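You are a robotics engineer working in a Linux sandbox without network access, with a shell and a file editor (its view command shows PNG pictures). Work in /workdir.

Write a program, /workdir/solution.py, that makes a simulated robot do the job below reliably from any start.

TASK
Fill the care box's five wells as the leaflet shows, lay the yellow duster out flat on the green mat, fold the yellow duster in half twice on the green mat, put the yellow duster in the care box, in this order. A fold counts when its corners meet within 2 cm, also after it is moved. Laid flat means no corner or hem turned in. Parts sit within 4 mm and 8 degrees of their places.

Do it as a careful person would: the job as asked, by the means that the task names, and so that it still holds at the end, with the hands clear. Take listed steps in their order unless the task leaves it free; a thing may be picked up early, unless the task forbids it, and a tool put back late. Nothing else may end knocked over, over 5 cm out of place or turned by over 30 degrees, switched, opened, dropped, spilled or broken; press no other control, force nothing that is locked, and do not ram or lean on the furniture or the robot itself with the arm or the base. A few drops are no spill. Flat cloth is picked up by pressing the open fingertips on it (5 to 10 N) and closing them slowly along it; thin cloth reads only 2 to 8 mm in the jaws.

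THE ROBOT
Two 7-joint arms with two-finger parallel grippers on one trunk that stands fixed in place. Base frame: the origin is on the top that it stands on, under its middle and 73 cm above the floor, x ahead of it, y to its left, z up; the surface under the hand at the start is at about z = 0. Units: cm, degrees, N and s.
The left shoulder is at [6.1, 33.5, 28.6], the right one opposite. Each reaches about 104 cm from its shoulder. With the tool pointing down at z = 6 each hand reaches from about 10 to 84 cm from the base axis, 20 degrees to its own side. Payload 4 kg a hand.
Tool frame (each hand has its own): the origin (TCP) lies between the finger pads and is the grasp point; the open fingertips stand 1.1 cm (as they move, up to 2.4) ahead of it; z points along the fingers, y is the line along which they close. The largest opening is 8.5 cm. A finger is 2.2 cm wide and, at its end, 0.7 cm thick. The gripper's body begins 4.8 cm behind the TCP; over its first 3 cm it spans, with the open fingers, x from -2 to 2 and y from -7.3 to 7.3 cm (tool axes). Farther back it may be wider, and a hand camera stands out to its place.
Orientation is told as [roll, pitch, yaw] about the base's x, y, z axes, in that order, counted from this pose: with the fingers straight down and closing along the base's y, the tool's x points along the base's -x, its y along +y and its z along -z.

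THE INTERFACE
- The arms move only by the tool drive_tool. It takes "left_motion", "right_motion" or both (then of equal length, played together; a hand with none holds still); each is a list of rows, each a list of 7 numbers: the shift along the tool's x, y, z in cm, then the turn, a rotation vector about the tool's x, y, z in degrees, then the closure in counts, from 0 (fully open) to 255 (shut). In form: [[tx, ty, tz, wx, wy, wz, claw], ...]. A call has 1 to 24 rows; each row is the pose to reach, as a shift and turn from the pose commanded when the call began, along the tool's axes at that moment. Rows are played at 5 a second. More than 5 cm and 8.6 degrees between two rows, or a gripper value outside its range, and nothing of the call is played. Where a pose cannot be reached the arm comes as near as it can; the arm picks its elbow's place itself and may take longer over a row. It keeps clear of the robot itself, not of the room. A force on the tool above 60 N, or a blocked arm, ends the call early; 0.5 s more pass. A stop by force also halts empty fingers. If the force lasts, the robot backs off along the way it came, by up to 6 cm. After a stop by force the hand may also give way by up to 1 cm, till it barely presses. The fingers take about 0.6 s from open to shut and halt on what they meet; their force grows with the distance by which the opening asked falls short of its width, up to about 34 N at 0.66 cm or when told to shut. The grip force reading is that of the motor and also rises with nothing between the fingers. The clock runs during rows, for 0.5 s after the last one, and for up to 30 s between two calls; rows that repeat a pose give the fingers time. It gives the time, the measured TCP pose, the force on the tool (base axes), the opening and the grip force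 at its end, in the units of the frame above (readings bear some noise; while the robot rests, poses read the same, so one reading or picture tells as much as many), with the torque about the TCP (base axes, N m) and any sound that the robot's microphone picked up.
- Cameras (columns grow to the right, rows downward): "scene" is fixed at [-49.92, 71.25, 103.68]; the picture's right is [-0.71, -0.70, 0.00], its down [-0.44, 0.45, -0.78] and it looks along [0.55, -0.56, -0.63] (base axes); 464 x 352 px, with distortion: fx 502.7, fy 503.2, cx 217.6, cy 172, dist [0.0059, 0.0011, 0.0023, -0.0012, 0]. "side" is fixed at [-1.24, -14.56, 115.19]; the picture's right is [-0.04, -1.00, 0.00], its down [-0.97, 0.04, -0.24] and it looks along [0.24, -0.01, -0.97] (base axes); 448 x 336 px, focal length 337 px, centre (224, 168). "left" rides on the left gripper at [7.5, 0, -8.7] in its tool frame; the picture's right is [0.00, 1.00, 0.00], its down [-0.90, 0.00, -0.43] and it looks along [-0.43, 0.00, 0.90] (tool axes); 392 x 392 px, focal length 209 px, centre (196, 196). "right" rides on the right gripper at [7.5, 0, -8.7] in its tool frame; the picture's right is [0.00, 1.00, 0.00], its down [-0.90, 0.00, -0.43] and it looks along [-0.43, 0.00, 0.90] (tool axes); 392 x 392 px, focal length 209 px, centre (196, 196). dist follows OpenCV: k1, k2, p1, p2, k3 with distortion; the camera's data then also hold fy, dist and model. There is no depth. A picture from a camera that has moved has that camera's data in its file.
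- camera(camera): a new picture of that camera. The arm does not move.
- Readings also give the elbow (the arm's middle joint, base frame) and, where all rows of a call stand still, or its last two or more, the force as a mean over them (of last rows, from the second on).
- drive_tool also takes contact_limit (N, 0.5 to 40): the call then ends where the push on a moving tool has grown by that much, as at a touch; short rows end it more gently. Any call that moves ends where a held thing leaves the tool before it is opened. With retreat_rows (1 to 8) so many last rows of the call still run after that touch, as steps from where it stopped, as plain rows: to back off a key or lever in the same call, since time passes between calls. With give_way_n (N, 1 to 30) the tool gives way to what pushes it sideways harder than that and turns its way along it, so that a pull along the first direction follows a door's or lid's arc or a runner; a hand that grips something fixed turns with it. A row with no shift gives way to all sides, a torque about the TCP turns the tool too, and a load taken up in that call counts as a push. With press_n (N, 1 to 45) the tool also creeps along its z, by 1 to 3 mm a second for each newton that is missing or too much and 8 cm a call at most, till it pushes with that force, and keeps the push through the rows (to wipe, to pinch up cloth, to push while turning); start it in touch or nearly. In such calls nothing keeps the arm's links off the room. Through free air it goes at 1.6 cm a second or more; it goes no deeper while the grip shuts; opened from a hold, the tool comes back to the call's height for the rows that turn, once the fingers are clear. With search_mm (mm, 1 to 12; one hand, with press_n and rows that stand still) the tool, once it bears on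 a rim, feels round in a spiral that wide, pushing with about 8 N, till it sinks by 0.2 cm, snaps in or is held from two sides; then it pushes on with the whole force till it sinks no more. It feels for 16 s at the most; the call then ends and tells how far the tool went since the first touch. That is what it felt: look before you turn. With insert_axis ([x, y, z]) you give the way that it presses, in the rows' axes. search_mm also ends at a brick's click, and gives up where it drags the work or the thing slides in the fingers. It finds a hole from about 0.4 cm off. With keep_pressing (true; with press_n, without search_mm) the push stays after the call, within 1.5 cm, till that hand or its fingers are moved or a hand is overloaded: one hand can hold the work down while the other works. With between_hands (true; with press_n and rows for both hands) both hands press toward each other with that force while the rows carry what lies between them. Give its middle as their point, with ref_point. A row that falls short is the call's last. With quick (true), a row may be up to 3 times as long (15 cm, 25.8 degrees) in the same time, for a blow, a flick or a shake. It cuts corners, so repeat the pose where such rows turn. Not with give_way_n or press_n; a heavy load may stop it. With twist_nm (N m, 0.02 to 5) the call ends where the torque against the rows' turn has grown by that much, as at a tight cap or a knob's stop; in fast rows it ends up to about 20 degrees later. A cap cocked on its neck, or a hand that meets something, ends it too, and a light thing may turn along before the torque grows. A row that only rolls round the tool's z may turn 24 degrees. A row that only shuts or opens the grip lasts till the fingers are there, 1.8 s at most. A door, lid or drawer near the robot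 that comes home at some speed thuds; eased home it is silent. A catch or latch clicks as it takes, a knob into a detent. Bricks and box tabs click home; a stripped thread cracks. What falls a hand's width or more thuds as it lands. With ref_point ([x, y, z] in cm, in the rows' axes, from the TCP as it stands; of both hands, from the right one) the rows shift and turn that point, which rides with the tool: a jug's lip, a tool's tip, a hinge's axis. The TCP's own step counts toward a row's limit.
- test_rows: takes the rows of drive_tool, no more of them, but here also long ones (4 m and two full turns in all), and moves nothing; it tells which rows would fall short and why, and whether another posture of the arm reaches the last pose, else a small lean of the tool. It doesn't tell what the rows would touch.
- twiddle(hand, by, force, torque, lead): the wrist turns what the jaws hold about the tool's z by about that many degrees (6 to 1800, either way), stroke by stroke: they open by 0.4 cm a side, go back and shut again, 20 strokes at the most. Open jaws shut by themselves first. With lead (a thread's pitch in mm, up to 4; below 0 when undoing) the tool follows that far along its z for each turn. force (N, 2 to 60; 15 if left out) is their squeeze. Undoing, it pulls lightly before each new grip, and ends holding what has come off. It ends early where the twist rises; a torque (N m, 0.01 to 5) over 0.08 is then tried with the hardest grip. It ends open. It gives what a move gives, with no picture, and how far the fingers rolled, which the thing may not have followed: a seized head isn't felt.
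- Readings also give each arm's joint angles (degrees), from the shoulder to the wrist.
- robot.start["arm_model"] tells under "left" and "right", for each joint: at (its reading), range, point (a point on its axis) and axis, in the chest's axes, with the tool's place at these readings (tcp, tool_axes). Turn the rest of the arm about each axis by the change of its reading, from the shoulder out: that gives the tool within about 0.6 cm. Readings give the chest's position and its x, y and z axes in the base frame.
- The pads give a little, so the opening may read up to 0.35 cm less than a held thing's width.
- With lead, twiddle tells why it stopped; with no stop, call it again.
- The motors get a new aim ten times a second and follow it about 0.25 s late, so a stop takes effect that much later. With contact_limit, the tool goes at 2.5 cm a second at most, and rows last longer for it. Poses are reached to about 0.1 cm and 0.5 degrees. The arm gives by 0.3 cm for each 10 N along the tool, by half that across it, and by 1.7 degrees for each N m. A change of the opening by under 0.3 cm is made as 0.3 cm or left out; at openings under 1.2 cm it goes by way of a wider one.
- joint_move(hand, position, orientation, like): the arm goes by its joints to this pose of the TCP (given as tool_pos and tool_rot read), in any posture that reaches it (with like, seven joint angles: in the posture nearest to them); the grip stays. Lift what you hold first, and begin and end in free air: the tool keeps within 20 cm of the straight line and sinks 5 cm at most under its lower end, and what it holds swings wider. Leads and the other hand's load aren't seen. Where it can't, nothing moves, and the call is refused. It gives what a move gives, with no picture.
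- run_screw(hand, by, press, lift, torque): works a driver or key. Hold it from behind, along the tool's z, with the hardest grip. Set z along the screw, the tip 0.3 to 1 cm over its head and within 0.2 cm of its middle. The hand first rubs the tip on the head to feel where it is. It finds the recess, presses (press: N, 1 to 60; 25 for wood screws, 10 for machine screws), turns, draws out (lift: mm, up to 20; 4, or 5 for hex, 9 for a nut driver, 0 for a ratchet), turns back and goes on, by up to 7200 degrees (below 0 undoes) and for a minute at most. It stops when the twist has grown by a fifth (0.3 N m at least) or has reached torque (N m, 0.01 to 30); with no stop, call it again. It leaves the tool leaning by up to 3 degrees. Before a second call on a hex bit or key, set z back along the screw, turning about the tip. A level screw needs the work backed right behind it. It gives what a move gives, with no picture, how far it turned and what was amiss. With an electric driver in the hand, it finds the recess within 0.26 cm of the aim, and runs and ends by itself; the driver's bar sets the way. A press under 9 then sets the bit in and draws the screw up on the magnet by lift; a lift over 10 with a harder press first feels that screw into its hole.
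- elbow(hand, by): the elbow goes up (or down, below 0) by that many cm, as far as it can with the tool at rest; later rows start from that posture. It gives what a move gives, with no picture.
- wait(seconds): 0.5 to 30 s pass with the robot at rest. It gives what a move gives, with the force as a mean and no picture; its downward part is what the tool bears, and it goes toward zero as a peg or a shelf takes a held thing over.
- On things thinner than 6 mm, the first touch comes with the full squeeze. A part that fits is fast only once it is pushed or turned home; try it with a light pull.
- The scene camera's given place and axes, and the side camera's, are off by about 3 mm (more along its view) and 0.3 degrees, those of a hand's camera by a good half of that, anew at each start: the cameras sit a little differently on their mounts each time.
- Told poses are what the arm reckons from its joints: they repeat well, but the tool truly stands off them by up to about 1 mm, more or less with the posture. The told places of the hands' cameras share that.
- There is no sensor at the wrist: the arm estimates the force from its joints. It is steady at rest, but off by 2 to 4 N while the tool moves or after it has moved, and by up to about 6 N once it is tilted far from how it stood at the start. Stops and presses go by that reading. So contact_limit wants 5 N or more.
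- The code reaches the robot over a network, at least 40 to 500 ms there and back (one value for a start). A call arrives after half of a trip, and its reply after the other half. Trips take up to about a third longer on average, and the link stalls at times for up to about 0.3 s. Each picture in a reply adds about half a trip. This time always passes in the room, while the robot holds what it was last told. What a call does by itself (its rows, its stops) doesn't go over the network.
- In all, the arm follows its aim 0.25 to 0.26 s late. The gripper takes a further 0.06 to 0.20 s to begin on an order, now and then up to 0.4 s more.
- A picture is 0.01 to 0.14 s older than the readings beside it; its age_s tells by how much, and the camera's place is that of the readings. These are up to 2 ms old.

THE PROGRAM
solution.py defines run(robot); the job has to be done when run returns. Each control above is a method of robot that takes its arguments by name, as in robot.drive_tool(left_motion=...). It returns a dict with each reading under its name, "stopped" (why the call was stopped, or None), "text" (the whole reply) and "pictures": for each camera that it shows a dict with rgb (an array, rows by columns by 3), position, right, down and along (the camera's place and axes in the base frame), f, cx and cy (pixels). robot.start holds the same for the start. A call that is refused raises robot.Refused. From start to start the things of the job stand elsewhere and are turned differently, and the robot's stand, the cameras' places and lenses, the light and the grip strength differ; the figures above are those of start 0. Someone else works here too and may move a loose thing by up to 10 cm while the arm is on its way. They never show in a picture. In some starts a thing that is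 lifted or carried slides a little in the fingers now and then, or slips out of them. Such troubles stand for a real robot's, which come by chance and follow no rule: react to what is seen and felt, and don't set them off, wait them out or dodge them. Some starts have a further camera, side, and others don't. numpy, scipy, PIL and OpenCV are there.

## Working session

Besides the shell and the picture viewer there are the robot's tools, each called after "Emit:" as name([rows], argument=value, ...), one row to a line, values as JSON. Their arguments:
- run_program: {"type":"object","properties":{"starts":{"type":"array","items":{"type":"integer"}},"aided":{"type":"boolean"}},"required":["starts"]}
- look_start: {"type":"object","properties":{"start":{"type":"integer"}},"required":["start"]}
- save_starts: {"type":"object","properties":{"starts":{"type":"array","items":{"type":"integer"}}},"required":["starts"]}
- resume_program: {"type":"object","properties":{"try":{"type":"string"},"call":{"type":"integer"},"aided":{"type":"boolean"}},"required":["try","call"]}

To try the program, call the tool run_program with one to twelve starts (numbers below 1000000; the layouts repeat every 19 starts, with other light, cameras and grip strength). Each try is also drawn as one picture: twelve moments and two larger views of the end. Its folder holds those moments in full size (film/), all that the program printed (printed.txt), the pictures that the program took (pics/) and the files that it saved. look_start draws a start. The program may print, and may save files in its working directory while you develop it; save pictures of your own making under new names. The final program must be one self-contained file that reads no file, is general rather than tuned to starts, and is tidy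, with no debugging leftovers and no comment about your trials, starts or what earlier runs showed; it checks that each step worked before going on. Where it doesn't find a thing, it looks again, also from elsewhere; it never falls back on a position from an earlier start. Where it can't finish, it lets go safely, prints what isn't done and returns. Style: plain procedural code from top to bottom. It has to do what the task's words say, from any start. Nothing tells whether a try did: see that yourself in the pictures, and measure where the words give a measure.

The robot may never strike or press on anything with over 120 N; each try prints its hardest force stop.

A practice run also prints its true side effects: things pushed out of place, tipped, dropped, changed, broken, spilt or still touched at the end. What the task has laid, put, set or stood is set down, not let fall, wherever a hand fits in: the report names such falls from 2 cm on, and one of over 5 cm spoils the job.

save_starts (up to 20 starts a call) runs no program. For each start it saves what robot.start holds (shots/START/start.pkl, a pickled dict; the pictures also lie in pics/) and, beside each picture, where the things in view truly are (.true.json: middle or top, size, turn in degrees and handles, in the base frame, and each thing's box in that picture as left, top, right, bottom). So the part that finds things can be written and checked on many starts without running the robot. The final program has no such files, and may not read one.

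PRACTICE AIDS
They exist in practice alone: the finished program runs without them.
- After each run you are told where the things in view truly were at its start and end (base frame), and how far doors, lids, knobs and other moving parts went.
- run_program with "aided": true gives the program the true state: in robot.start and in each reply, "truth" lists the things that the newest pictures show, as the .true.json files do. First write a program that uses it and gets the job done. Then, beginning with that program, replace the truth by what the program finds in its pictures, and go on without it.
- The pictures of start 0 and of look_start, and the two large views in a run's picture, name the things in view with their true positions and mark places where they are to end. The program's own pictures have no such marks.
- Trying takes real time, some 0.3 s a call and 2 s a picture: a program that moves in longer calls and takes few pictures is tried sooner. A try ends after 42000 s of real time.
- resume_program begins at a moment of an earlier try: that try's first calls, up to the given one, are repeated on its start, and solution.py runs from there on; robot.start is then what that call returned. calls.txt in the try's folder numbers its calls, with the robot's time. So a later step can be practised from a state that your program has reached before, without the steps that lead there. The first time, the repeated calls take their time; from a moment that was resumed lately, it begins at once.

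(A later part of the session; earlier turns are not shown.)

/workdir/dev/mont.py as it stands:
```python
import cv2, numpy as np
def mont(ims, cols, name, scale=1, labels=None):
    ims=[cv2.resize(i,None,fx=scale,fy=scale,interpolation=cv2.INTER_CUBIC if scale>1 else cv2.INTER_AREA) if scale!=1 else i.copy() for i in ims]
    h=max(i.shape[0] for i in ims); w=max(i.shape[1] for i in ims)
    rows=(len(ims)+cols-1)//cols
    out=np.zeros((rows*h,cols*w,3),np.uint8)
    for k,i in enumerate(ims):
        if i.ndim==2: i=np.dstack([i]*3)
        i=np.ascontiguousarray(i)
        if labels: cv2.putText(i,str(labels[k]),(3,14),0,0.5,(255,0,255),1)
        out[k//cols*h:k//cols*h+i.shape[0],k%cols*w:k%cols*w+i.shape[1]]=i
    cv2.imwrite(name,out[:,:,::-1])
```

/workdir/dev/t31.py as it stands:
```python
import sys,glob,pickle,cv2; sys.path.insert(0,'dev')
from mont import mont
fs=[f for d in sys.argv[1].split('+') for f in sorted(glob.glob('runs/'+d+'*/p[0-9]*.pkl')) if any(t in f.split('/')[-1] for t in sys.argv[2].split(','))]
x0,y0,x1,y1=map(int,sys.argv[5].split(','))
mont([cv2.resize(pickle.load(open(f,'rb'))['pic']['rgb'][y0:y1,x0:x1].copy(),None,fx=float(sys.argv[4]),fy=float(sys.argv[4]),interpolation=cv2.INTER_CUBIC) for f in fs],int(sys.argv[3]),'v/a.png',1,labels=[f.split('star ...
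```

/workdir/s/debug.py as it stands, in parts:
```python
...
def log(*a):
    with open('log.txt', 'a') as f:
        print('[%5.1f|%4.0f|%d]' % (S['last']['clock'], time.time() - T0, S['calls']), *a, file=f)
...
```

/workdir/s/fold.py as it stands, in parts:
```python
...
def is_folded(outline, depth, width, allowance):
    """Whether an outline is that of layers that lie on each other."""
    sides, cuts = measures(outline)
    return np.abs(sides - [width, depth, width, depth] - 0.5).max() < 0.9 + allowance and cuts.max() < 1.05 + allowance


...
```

View /workdir/v/a.png

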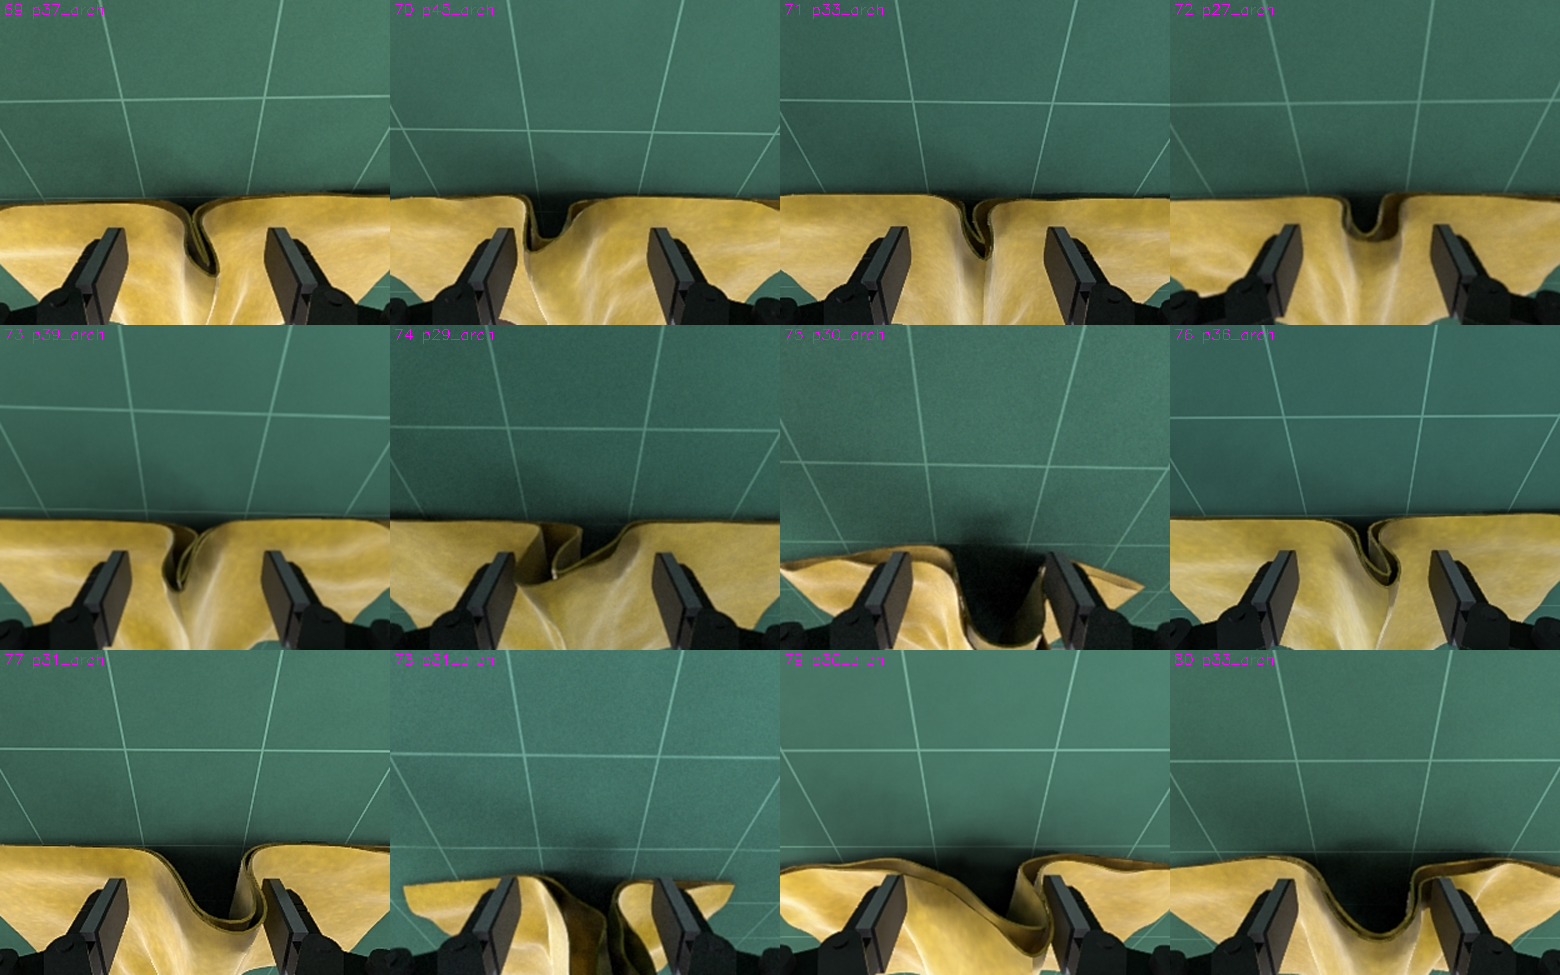

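```bash
cd /workdir; for d in runs/046_*; do echo "== $d $(grep VAR $d/log.txt | cut -d'{' -f2)"; sed -n '/RESULT fold1/,$p' $d/log.txt | grep -E "pinched|GAPS|area|RESULT" | sed -E 's/^\[[^]]*\] //; s/gap .*//; s/RESULT (\w+) .*, ([0-9.]+)\]/\1=\2/; s/sides, cuts//' | tr '\n' ';' | cut -c1-700; echo; done; python3 dev/t31.py 046 down_l,ridge_l 6 1.1 76,100,316,300
```

```text
== runs/046_start69 'inset': 0.9, 'tilt': -6} A
fold1=31.8;pinched [0.49] [0.49] ;GAPS [0.49, 0.49];GAPS [0.49, 0.49];area 259  [16.7 16.1 16.5 15.1] [0.7 0.8 0.1 0.1];fold2=3.8;pinched [0.63] [0.49] ;area 266  [16.1 16.8 16.6 15.5] [0.5 0.3 0.2 0. ];trailA=2.2;pinched [0.8] [0.53] ;area 273  [16.4 17.7 16.9 15.6] [1.1 1.8 0.4 0.3];trailB=2.7;pinched [0.88] [0.38] ;area 273  [16.5 18.5 16.4 15.4] [0.7 2.2 0.2 0.3];stow=3.2;

== runs/046_start70 'inset': 0.9, 'tilt': -6} C
fold1=31.6;pinched [0.56] [0.56] ;GAPS [0.56, 0.59];GAPS [0.56, 0.36];area 260  [16.1 15.9 16.8 16.1] [0.5 1.6 0.5 0.3];fold2=2.5;pinched [0.63] [0.26] ;area 249  [15.2 16.3 16.3 15.5] [0.7 1.6 0.3 0.2];trailC=2.5;pinched [0.33] [0.26] ;area 254  [14.7 17.1 17.2 15.4] [1.1 2.4 0.3 0. ];trailB=3.3;pinched [0.33] [0.26] ;area 429  [25.8  5.7 26.5 12. ] [0.2 0.  0.1 0.3];stow=3.4;

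== runs/046_start71 'inset': 0.9, 'tilt': -6} C
fold1=31.9;pinched [0.49] [0.45] ;GAPS [0.45, 0.45];GAPS [0.45, 0.45];area 263  [16.7 15.7 16.9 15.9] [1.  0.7 0.5 0.1];fold2=1.5;pinched [0.49] [0.38] ;area 261  [15.9 16.2 16.8 15.9] [0.7 0.8 0.4 0.1];trailC=1.6;pinched [0.63] [0.45] ;area 259  [15.9 15.7 16.6 16.1] [0.  0.8 0.4 0.1];trailB=1.4;pinched [0.63] [0.38] ;area 262  [15.9 16.2 16.6 15.9] [0.1 0.7 0.3 0.1];stow=1.3;

== runs/046_start72 'inset': 0.9, 'tilt': -6} C
fold1=31.9;pinched [0.65] [0.65] ;GAPS [0.61, 0.47];GAPS [0.61, 0.44];area 252  [15.9 15.7 16.4 15.4] [0.5 0.3 0.4 0.1];fold2=1.4;pinched [0.61] [0.4] ;area 251  [16.  15.9 16.1 15.3] [0.3 0.4 0.1 0.1];trailC=1.4;pinched [0.72] [0.55] ;area 252  [15.8 16.2 16.1 15.5] [0.1 0.9 0.3 0.3];trailB=2.7;pinched [0.68] [0.65] ;area 254  [16.3 15.9 15.9 15.6] [0.2 0.6 0.1 0.6];stow=1.7;

== runs/046_start73 'inset': 0.9, 'tilt': -6} A
fold1=32.1;pinched [0.53] [0.53] ;GAPS [0.53, 0.49];GAPS [0.53, 0.46];area 252  [16.  15.5 16.4 15.5] [0.2 0.4 0.3 0.1];fold2=2.5;pinched [0.87] [0.42] ;area 254  [16.2 15.7 16.1 15.6] [0.2 0.4 0.1 0.2];trailA=2.4;pinched [0.61] [0.42] ;area 255  [15.9 16.5 16.2 15.5] [0.5 1.  0.2 0.2];trailB=3.3;pinched [0.68] [0.65] ;area 259  [16.2 16.4 16.4 15.4] [0.1 0.8 0.1 0.3];stow=3.0;

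== runs/046_start74 'inset': 1.6, 'tilt': -12} B
fold1=32.2;pinched [0.55] [0.55] ;GAPS [0.55, 0.48];GAPS [0.55, 0.43];area 263  [16.1 16.  17.  15.8] [0.2 0.8 0.2 0.2];fold2=2.7;pinched [0.65] [0.4] ;area 265  [16.1 17.4 16.4 15.8] [0.2 1.9 0.1 0.4];trailB=3.4;pinched [0.68] [0.6] ;area 268  [16.4 17.6 16.1 15.7] [0.2 1.7 0.2 0.5];stow=2.9;

== runs/046_start75 'inset': 0.9, 'tilt': -6} B
fold1=31.4;pinched [0.0] [0.0] ;pinched [0.24] [0.24] ;pinched [0.33] [0.33] ;pinched [0.69] [0.36] ;GAPS [0.36, 0.33];area 286  [15.6 15.2 21.4 17.3] [0.1 1.4 2.6 0.1];fold2=20.2;

== runs/046_start76 'inset': 1.6, 'tilt': -12} C
fold1=31.9;pinched [0.49] [0.49] ;GAPS [0.49, 0.43];GAPS [0.49, 0.43];area 250  [16.  15.7 16.1 15.5] [0.2 0.5 0.2 0.1];fold2=1.2;pinched [0.4] [0.36] ;area 249  [16.  15.8 15.8 15.4] [0.2 0.6 0.2 0.2];trailC=1.3;pinched [0.43] [0.4] ;area 252  [15.9 16.2 16.  15.4] [0.2 1.  0.1 0.1];trailB=3.1;pinched [0.68] [0.59] ;area 252  [16.1 16.3 15.8 15.3] [0.2 0.8 0.2 0.3];stow=2.1;

== runs/046_start77 'inset': 1.6, 'tilt': -12} B
fold1=32.1;pinched [0.54] [0.37] ;GAPS [0.37, 0.88];GAPS [0.37, 0.71];GAPS [0.37, 0.54];area 261  [16.1 15.9 17.  15.9] [0.4 1.  0.5 0.4];fold2=2.3;pinched [0.65] [0.31] ;area 251  [15.4 15.8 17.  15.3] [0.6 0.8 0.7 0. ];trailB=2.6;pinched [0.61] [0.31] ;area 398  [274.6  18.1  73.2 202.7] [  0.2   0.1  71.8 274.5];stow=2.6;

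== runs/046_start78 'inset': 0.9, 'tilt': -6} C
fold1=31.8;pinched [0.0] [0.0] ;pinched [0.8] [0.24] ;pinched [0.32] [0.32] ;pinched [0.51] [0.32] ;GAPS [0.32, 0.32];area 255  [16.4 16.9 16.1 14.7] [0.8 1.  0.2 0.2];fold2=16.7;pinched [0.16] [0.16] ;area 246  [16.1 16.8 15.3 14.6] [1.1 0.6 0.1 0.2];trailC=16.2;pinched [0.48] [0.19] ;area 244  [16.1 17.4 15.4 14. ] [1.3 0.9 0.2 0.1];trailB=16.3;pinched [0.19] [0.19] ;area 241  [15.8 17.7 15.4 13.5] [1.2 1.1 0.1 0.2];stow=16.8;

== runs/046_start79 'inset': 1.6, 'tilt': -12} B
fold1=31.9;pinched [0.31] [0.31] ;pinched [0.55] [0.53] ;GAPS [0.53, 1.15];GAPS [0.53, 1.2];GAPS [0.53, 0.43];GAPS [0.53, 0.41];area 264  [15.8 16.4 17.6 15.5] [1.  0.6 0.7 0.1];fold2=2.5;pinched [0.79] [0.31] ;area 255  [15.1 16.5 17.1 15.4] [0.9 0.7 0.5 0.1];trailB=2.6;pinched [0.36] [0.31] ;area 250  [14.  16.5 17.6 15.5] [1.1 0.6 1.3 0.1];stow=2.8;

== runs/046_start80 'inset': 1.6, 'tilt': -12} A
fold1=31.9;pinched [0.32] [0.32] ;pinched [0.48] [0.48] ;GAPS [0.48, 0.64];GAPS [0.48, 0.6];area 254  [15.9 16.4 16.2 15.4] [0.8 0.4 0.4 0.1];fold2=1.8;pinched [0.64] [0.44] ;area 256  [16.1 16.2 16.  15.5] [0.6 0.3 0.1 0.1];trailA=1.7;pinched [0.6] [0.4] ;area 255  [16.4 15.9 16.  15.7] [0.3 0.5 0.2 0.3];trailB=1.7;pinched [0.64] [0.4] ;area 259  [16.5 15.9 16.  16. ] [0.4 0.4 0.2 0.3];stow=1.5;
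```

View /workdir/v/a.png

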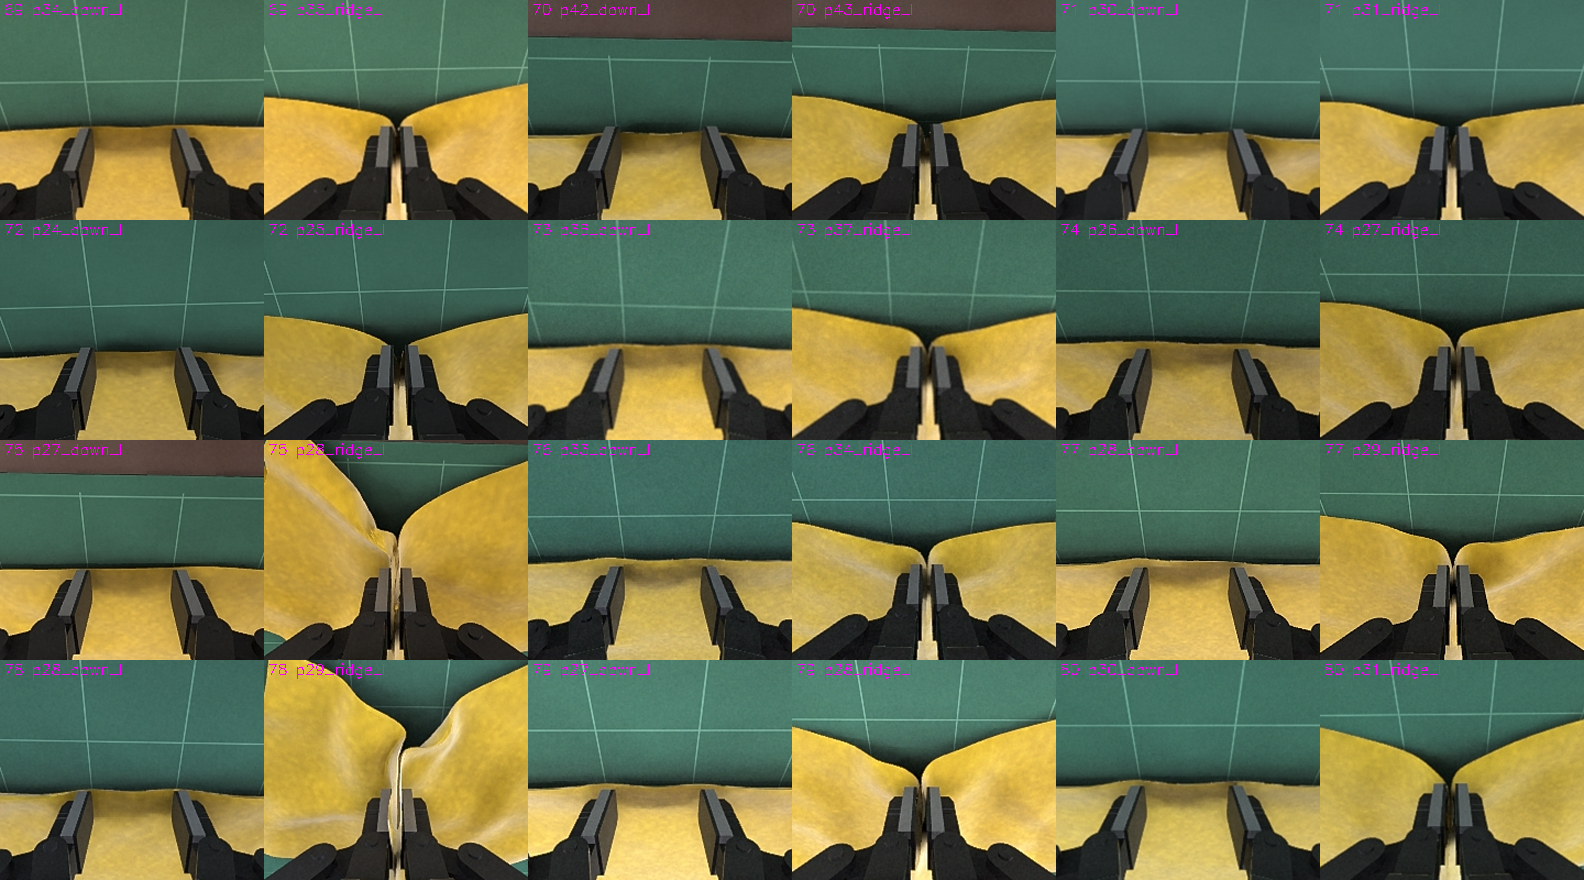

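```bash
cd /workdir; cat > dev/t40.py <<'E'
import sys,glob,re,ast,numpy as np
np.set_printoptions(precision=1,suppress=True,linewidth=200)
R=[]
for pat in sys.argv[1].split('+'):
  for d in sorted(glob.glob('runs/'+pat+'*')):
    L=open(d+'/log.txt').read().split('\n'); flat=None; to=None; prev=None
    for l in L:
        m=re.search(r'LAY span \S+ to (\d+)',l)
        if m: to=int(m.group(1))
        m=re.search(r'\] (\w+) duster (\[\[.*\]\])',l)
        if m:
            C=np.array(ast.literal_eval(m.group(2)))
            if m.group(1) in('smooth','op','ironed'): flat=C
            if m.group(1)=='fold1' and flat is not None:
                o=np.argsort(flat[:,0]); near,far=o[:2],o[2:]
                near=near[np.argsort(-flat[near,1])]; far=far[np.argsort(-flat[far,1])]
                e=C[far]-C[near]
                if np.abs(e).max()<2: R.append((to,*e[0],*e[1]))
R=np.array(R)
for to in (0,180):
    r=R[R[:,0]==to][:,1:]; print(to,len(r),'far-near  left xyz, right xyz: mean',r.mean(0).round(2),'sd',r.std(0).round(2))
E
python3 dev/t40.py 044+045+046; grep -n -B8 -A6 "passed its limit" runs/046_start75/log.txt | cut -c1-330
```

```text
0 17 far-near  left xyz, right xyz: mean [ 0.5  0.4 -0.3  0.6  0.1 -0.1] sd [0.2 0.4 0.3 0.2 0.3 0.1]
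180 18 far-near  left xyz, right xyz: mean [ 0.3  0.3 -0.4  0.5  0.1 -0.1] sd [0.4 0.5 0.5 0.2 0.3 0.1]
86-[332.1|1711|180] op duster [[25.9, 6.2, 0.3], [25.6, 34.6, 0.4], [55.2, 33.6, 0.3], [54.3, 3.2, 0.3]] 2.1 0.93
87-[332.1|1711|180] area 926 sides, cuts [31.3 30.  31.7 29.4] [1.1 0.9 1.4 0.8]
88-[332.1|1712|180] GRIPS [51.57 30.41  0.35] [50.82  7.07  0.35] cost 2 spin 0 (-46, 0) (41, 0)
89-[342.8|1764|185] GRIPS [29.2  31.51  0.65] [28.96  7.88  0.35] cost 21 spin 0 (42, -16) (135, 0)
90-[360.3|1839|195] smooth duster [[25.0, 0.3, 0.3], [24.5, 29.3, 0.5], [55.4, 29.4, 0.3], [56.1, -1.2, 0.2]] 1.7 0.98
91-[360.3|1839|195] area 978 sides, cuts [31.2 31.  31.5 31.7] [0.8 0.7 1.  0.6]
92-[360.3|1839|195] UNROLL 2
93-[360.3|1839|195] GRIPS [53.57 27.82  0.35] [26.1   0.18  0.35] cost 5 spin 0 (-45, 0) (135, 0)
94:[365.7|1854|197] SHORT [53.62 34.43 13.34] [26.2  -6.34 13.68] stops so far: 1, the hardest at 60 N stopped in row 20 (right hand): the force on the tool passed its limit at 60 N (the readings are from after the stop); the command
95-[365.7|1854|197] GRIPS [53.57 27.82  0.35] [26.1   0.18  0.35] cost 6 spin 0 (-45, 0) (-45, 0)
96-[384.6|1939|208] smooth duster [[26.8, 2.0, 0.3], [26.5, 31.3, 0.5], [57.8, 31.7, 0.1], [57.8, 0.5, 0.1]] 1.6 1.0
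97-[384.6|1939|208] area 985 sides, cuts [31.8 31.4 31.3 31.3] [0.8 0.7 1.3 0.5]
98-[384.6|1939|208] GRIPS [53.98 28.44  0.35] [54.01  4.49  0.5 ] cost 49 spin 0 (-45, 0) (60, -8)
99-[384.6|1939|208] GRIPS [53.98 28.44  0.35] [54.01  4.49  0.5 ] cost 50 spin 0 (135, 0) (60, -8)
100-[384.6|1939|208] GRIPS [30.32 28.27  0.65] [30.43  4.72  0.35] cost 21 spin 0 (45, -16) (135, 0)
```

```bash
cd /workdir; cat s/places.py s/vision.py; cat s/x3.py
```

```text
# ---------------------------------------------------------------- finding the mat and the box

MAT_SIDE, MAT_TOP = 42.0, 0.2
BOX_LENGTH, BOX_WIDTH, BOX_RIM, BOX_WALL = 28.0, 25.0, 3.6, 0.8
INSERT_WIDTH = 6.2
WELL_TOP, WELL_ROW = 3.0, -10.11            # height of the wells' mouths; their row, from the box's middle
WELLS = ((9.2, 1.9), (4.0, 2.5), (-1.2, 1.8), (-5.7, 1.8))     # place along the row, radius
SLOT = (-9.8, 4.7, 2.6)                  # place along the row, length, width
ORIGIN = np.zeros(3)


def placed(points, poses):
    """Points of a level thing for each pose (x, y, yaw[, rise])."""
    c, s = np.cos(np.radians(poses[:, 2:3])), np.sin(np.radians(poses[:, 2:3]))
    x, y, z = points.T
    return np.stack([poses[:, :1] + c * x - s * y, poses[:, 1:2] + s * x + c * y, z + poses[:, 3:].sum(1, keepdims=True)], -1)


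def grid(xs, ys, z):
    return np.array([[x, y, z] for x in xs for y in ys], float)


def search_table(pics, material, inside, outside):
    """The pose (x, y, yaw) at which the points inside show the material and those outside do not, and how well."""
    points = np.vstack([inside, outside])
    signs = np.concatenate([np.full(len(inside), 1 / len(inside)), np.full(len(outside), -1 / len(outside))]) / 2
    votes = [blur((2 * pic['maps'][material] - 1) * pic['open'], 1.5) for pic in pics]

    def score(poses):
        world = placed(points, poses)
        return np.clip(sum(sample(v, project(pic, world)) for pic, v in zip(pics, votes)), -1, 1) @ signs

    poses = np.array([[x, y, a] for x in range(16, 66, 3) for y in range(-60, 62, 3) for a in range(-36, 37, 12)], float)
    return max((climb(score, pose, [1.5, 1.5, 4], 4) for pose in poses[np.argsort(-score(poses))[:4]]), key=lambda r: r[1])


def sides_of(loop):
    """The middles of a loop's sides and their outward directions."""
    outs = np.cross(np.roll(loop, -1, 0) - loop, UP)
    return (loop + np.roll(loop, -1, 0)) / 2, outs / np.linalg.norm(outs, axis=1, keepdims=True)


def fit_edges(pic, tint, edges, pose, step, hidden=False):
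    """Shifts a level thing (x, y, yaw, rise) till the tint grows across its edges. Returns its pose and the contrast."""
    points, across = edges
    pose = np.array(pose, float)
    free = cv2.erode(pic['open'] * ~np.asarray(hidden), np.ones((7, 7)), borderValue=0)
    weights = sample(free, project(pic, placed(points, pose[None])))[0]
    pixel = np.linalg.norm(at(pose, 0) - pic['position']) / pic['f']
    for reach in (step, step / 2, 0):
        image = blur(pic['tone'] @ np.float32(tint), max(0.6 * reach / pixel, 0.3))
        gap = max(reach, pixel) * across

        def score(poses):
            a, b = (sample(image, project(pic, placed(points + s * gap, poses))) for s in (1, -1))
            return np.tanh(3 * (a - b)) @ weights / max(weights.sum(), 1)

        size = max(reach / 2, 0.06)
        pose, contrast = climb(score, pose, [size, size, 2 * size, size * (reach < step)], 3)
    return pose, contrast


def clearest(pics, pose):
    """The picture that shows a place best."""
    return min(pics, key=lambda pic: np.linalg.norm(project(pic, at(pose, 0)) - [pic['cx'], 0.6 * pic['cy']]))


def find_mat(pics):
    inside = np.vstack([frame(ORIGIN, 0, side, side, MAT_TOP, 4) for side in (MAT_SIDE - 3, MAT_SIDE / 2)])
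    pose, fit = search_table(pics, 'green', inside, frame(ORIGIN, 0, MAT_SIDE + 3, MAT_SIDE + 3, MAT_TOP, 4))
    points, outs = sides_of(frame(ORIGIN, 0, MAT_SIDE, MAT_SIDE, MAT_TOP))
    pose = fit_edges(clearest(pics, pose), [-1, 1, 0], (points, -outs), [*pose, 0], 0.8)[0]
    return (at(pose, 0), float(pose[2])) if fit > 0.55 else None


def floor_under(points):
    """Height of what lies under points: the table, the mat, the box's floor or its insert."""
    z = np.zeros(len(points))
    for (centre, yaw), low, high, top in ((S['mat'], (-21, -21), (21, 21), MAT_TOP), (S['box'], (-14, -12.5), (14, 12.5), BOX_WALL),
                                          (S['box'], (-14, -12.5), (-7, 12.5), WELL_TOP)):
        local = (points[:, :2] - centre[:2]) @ turn(UP, yaw)[:2, :2]
        z[((local > low) & (local < high)).all(axis=1)] = top
    return z


def fit_box(pic, pose, step, hidden=False):
    """The box's pose (x, y, yaw, rise) from where its pale wood meets the table and the dark insert, and from the wells."""
    eye = (pic['position'] - at(pose, 0)) @ turn(UP, pose[2])
    wall, facing = sides_of(frame(ORIGIN, 0, BOX_LENGTH, BOX_WIDTH, BOX_RIM, 0.8))
    wall[((eye - wall) * facing).sum(axis=1) > 0, 2] = 0
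    insert, outs = sides_of(frame([WELL_ROW, 0], 0, INSERT_WIDTH, BOX_WIDTH - 2 * BOX_WALL, WELL_TOP, 0.6))
    beyond = ((eye - insert) * outs).sum(axis=1) > 0
    insert[beyond, 2] = np.where(outs[beyond, 0] > 0.5, BOX_WALL, BOX_RIM)
    mouths = [ring([WELL_ROW, along], radius, WELL_TOP, 40) for along, radius in WELLS]
    mouths.append(frame([WELL_ROW, SLOT[0]], 0, *SLOT[1:], WELL_TOP, 0.3))
    edges = [(wall, -facing), (insert, outs)] + [sides_of(mouth) for mouth in mouths]
    return fit_edges(pic, [0.5, 0.5, 0], [np.vstack(e) for e in zip(*edges)], [*pose[:3], 0], step, hidden)


def find_box(pics):
    inside = np.vstack([grid(range(-5, 13, 4), range(-10, 11, 4), 1.5),
                        frame(ORIGIN, 0, BOX_LENGTH - BOX_WALL, BOX_WIDTH - BOX_WALL, BOX_RIM, 4)])
    outside = np.vstack([grid((-11.5, -8.5), range(-10, 11, 2), WELL_TOP),
                         frame(ORIGIN, 0, BOX_LENGTH + 4, BOX_WIDTH + 4, 2, 3)])
    pose, fit = search_table(pics, 'wood', inside, outside)
    pose = fit_box(clearest(pics, pose), pose, 0.7)[0]
    return (at(pose, 0), float(pose[2])) if fit > 0.4 else None


# ---------------------------------------------------------------- seeing

MAST = (((-3.8, -3.8, 4), (3.8, 3.8, 8)), ((-11, -2.7, 8), (6.5, 2.7, 11)),
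        *(((-0.3 * z - 4, -2.2, 10 + z), (-0.3 * z + 2.5, 2.2, 15 + z)) for z in range(0, 30, 5)))


def project(pic, points):
    d = np.asarray(points, float) - pic['position']
    depth = np.maximum(d @ pic['along'], 0.5)
    return np.stack([pic['cx'] + pic['f'] * (d @ pic['right']) / depth,
                     pic['cy'] + pic['f'] * (d @ pic['down']) / depth], axis=-1)


def sample(image, uv):
    """Values of an image at a table of picture positions; 0 outside."""
    uv = (uv - 0.5).astype(np.float32)
    return cv2.remap(image, uv[..., 0], uv[..., 1], cv2.INTER_LINEAR)


def blur(image, sigma):
    return cv2.GaussianBlur(image, (0, 0), sigma)


def between(x, low, high, soft):
    return np.clip(np.minimum(x - low, high - x) / soft + 0.5, 0, 1)


def cover(pic, points):
    """The part of a picture that a convex thing with these points covers."""
    mask, ahead = np.zeros(pic['rgb'].shape[:2], np.uint8), points[(points - pic['position']) @ pic['along'] > 0]
    if len(ahead):
        cv2.fillConvexPoly(mask, cv2.convexHull(project(pic, ahead).astype(np.int32)), 1)
    return mask > 0


def corners_of(low, high):
    return np.array([[x, y, z] for x in (low[0], high[0]) for y in (low[1], high[1]) for z in (low[2], high[2])])


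def study(pic, pose, gap):
    """Adds to a hand camera's picture how much each pixel looks like each material, and where the robot hides the view."""
    rgb = pic['rgb'].astype(np.float32)
    pic['tone'] = tone = np.log(blur(rgb, 0.7) + 8)
    red, blue, light = tone[..., 0] - tone[..., 1], tone[..., 2] - tone[..., 1], tone[..., 1]
    shade = np.clip(70 * np.log(rgb[..., 1] + 8) - 140, 0, 255).astype(np.uint8)
    speckle = blur(cv2.medianBlur(cv2.absdiff(shade, cv2.medianBlur(shade, 7)), 5).astype(np.float32), 1)
    tan = between(blur(red + blue, 1), -0.3, 0.075, 0.06) * between(blur(red - blue, 1), 0.12, 0.8, 0.1)
    gold = between(red, -0.08, 0.47, 0.08) * between(blue, -3, -0.38, 0.12)
    glare = between(red, -0.05, 0.07, 0.04) * between(light, 5.15, 9, 0.2) * np.interp(blue, [-0.25, -0.1, 0.04, 0.08], [1, 0.55, 0.55, 0])
    pic['maps'] = dict(
        sage=between(red, -0.3, -0.06, 0.06) * between(blue, -0.2, 0.09, 0.06),
        blue=between(blue, 0.095, 0.6, 0.08) * between(red, -0.4, 0.04, 0.06),
        gold=np.maximum(gold, glare).astype(np.float32),
        amber=between(red, 0.33, 1.5, 0.1) * between(blue, -3, -0.24, 0.12),
        white=between(red + blue, -0.16, 0.05, 0.06) * between(red - blue, -0.08, 0.28, 0.08) * between(light, 4.5, 9, 0.4),
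        black=between(red, -0.1, 0.1, 0.06) * between(blue, -0.08, 0.16, 0.06) * between(light, 0, 4.9, 0.5),
        cork=tan * between(speckle, 2.6, 99, 1.6) * between(blur(light, 1.5), 4.1, 9, 0.3),
        wood=tan * between(light, 4.7, 9, 0.3),
        green=between(red, -1, -0.25, 0.1) * between(blue, -0.4, 0.05, 0.06))
    tip = np.interp(gap, [4, 8.5], [TIP, 1.1])
    hidden = np.zeros(light.shape, bool)
    for s in (1, -1):
        for low, high in (((-1.2, s * gap / 2, tip - 3.8), (1.2, s * (gap / 2 + 0.9), tip + 0.1)),
                          ((-2, s * (gap / 2 + 0.2), -6), (1.7, s * 7.5, tip - 3.6)), ((-3, 0, -7), (2.2, s * 7.5, -4.8))):
            hidden |= cover(pic, corners_of(low, high) @ pose[1].T + pose[0])
    for low, high in MAST:
        hidden |= cover(pic, corners_of(low, high))
    pic['open'] = (~hidden).astype(np.float32)
    return pic


def climb(score, start, steps, rounds=5):
    """Pattern search for the best of score, which rates a whole table of guesses at once."""
    best, steps = np.array(start, float), np.array(steps, float)
    free = np.flatnonzero(steps)
    moves = np.zeros((3 ** len(free), len(best)))
    moves[:, free] = np.array(list(np.ndindex(*[3] * len(free)))) - 1
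    moves = moves[np.argsort(np.abs(moves).sum(axis=1), kind='stable')]
    moves = moves[np.abs(moves).sum(axis=1) <= 2]
    for _ in range(rounds):
        for _ in range(8):
            values = score(best + moves * steps)
            k = int(np.argmax(values))
            best = best + moves[k] * steps
            if k == 0:
                break
        steps = steps / 2
    return best, float(values[k])




def fill_wells():
    first_look()
    for hand, y in (('right', -25), ('left', 15)):
        pose = eye_pose(hand, np.array([31, y, 46]), 0)
        if not repose(hand, pose):
            park(other(hand))
            repose(hand, pose)
```

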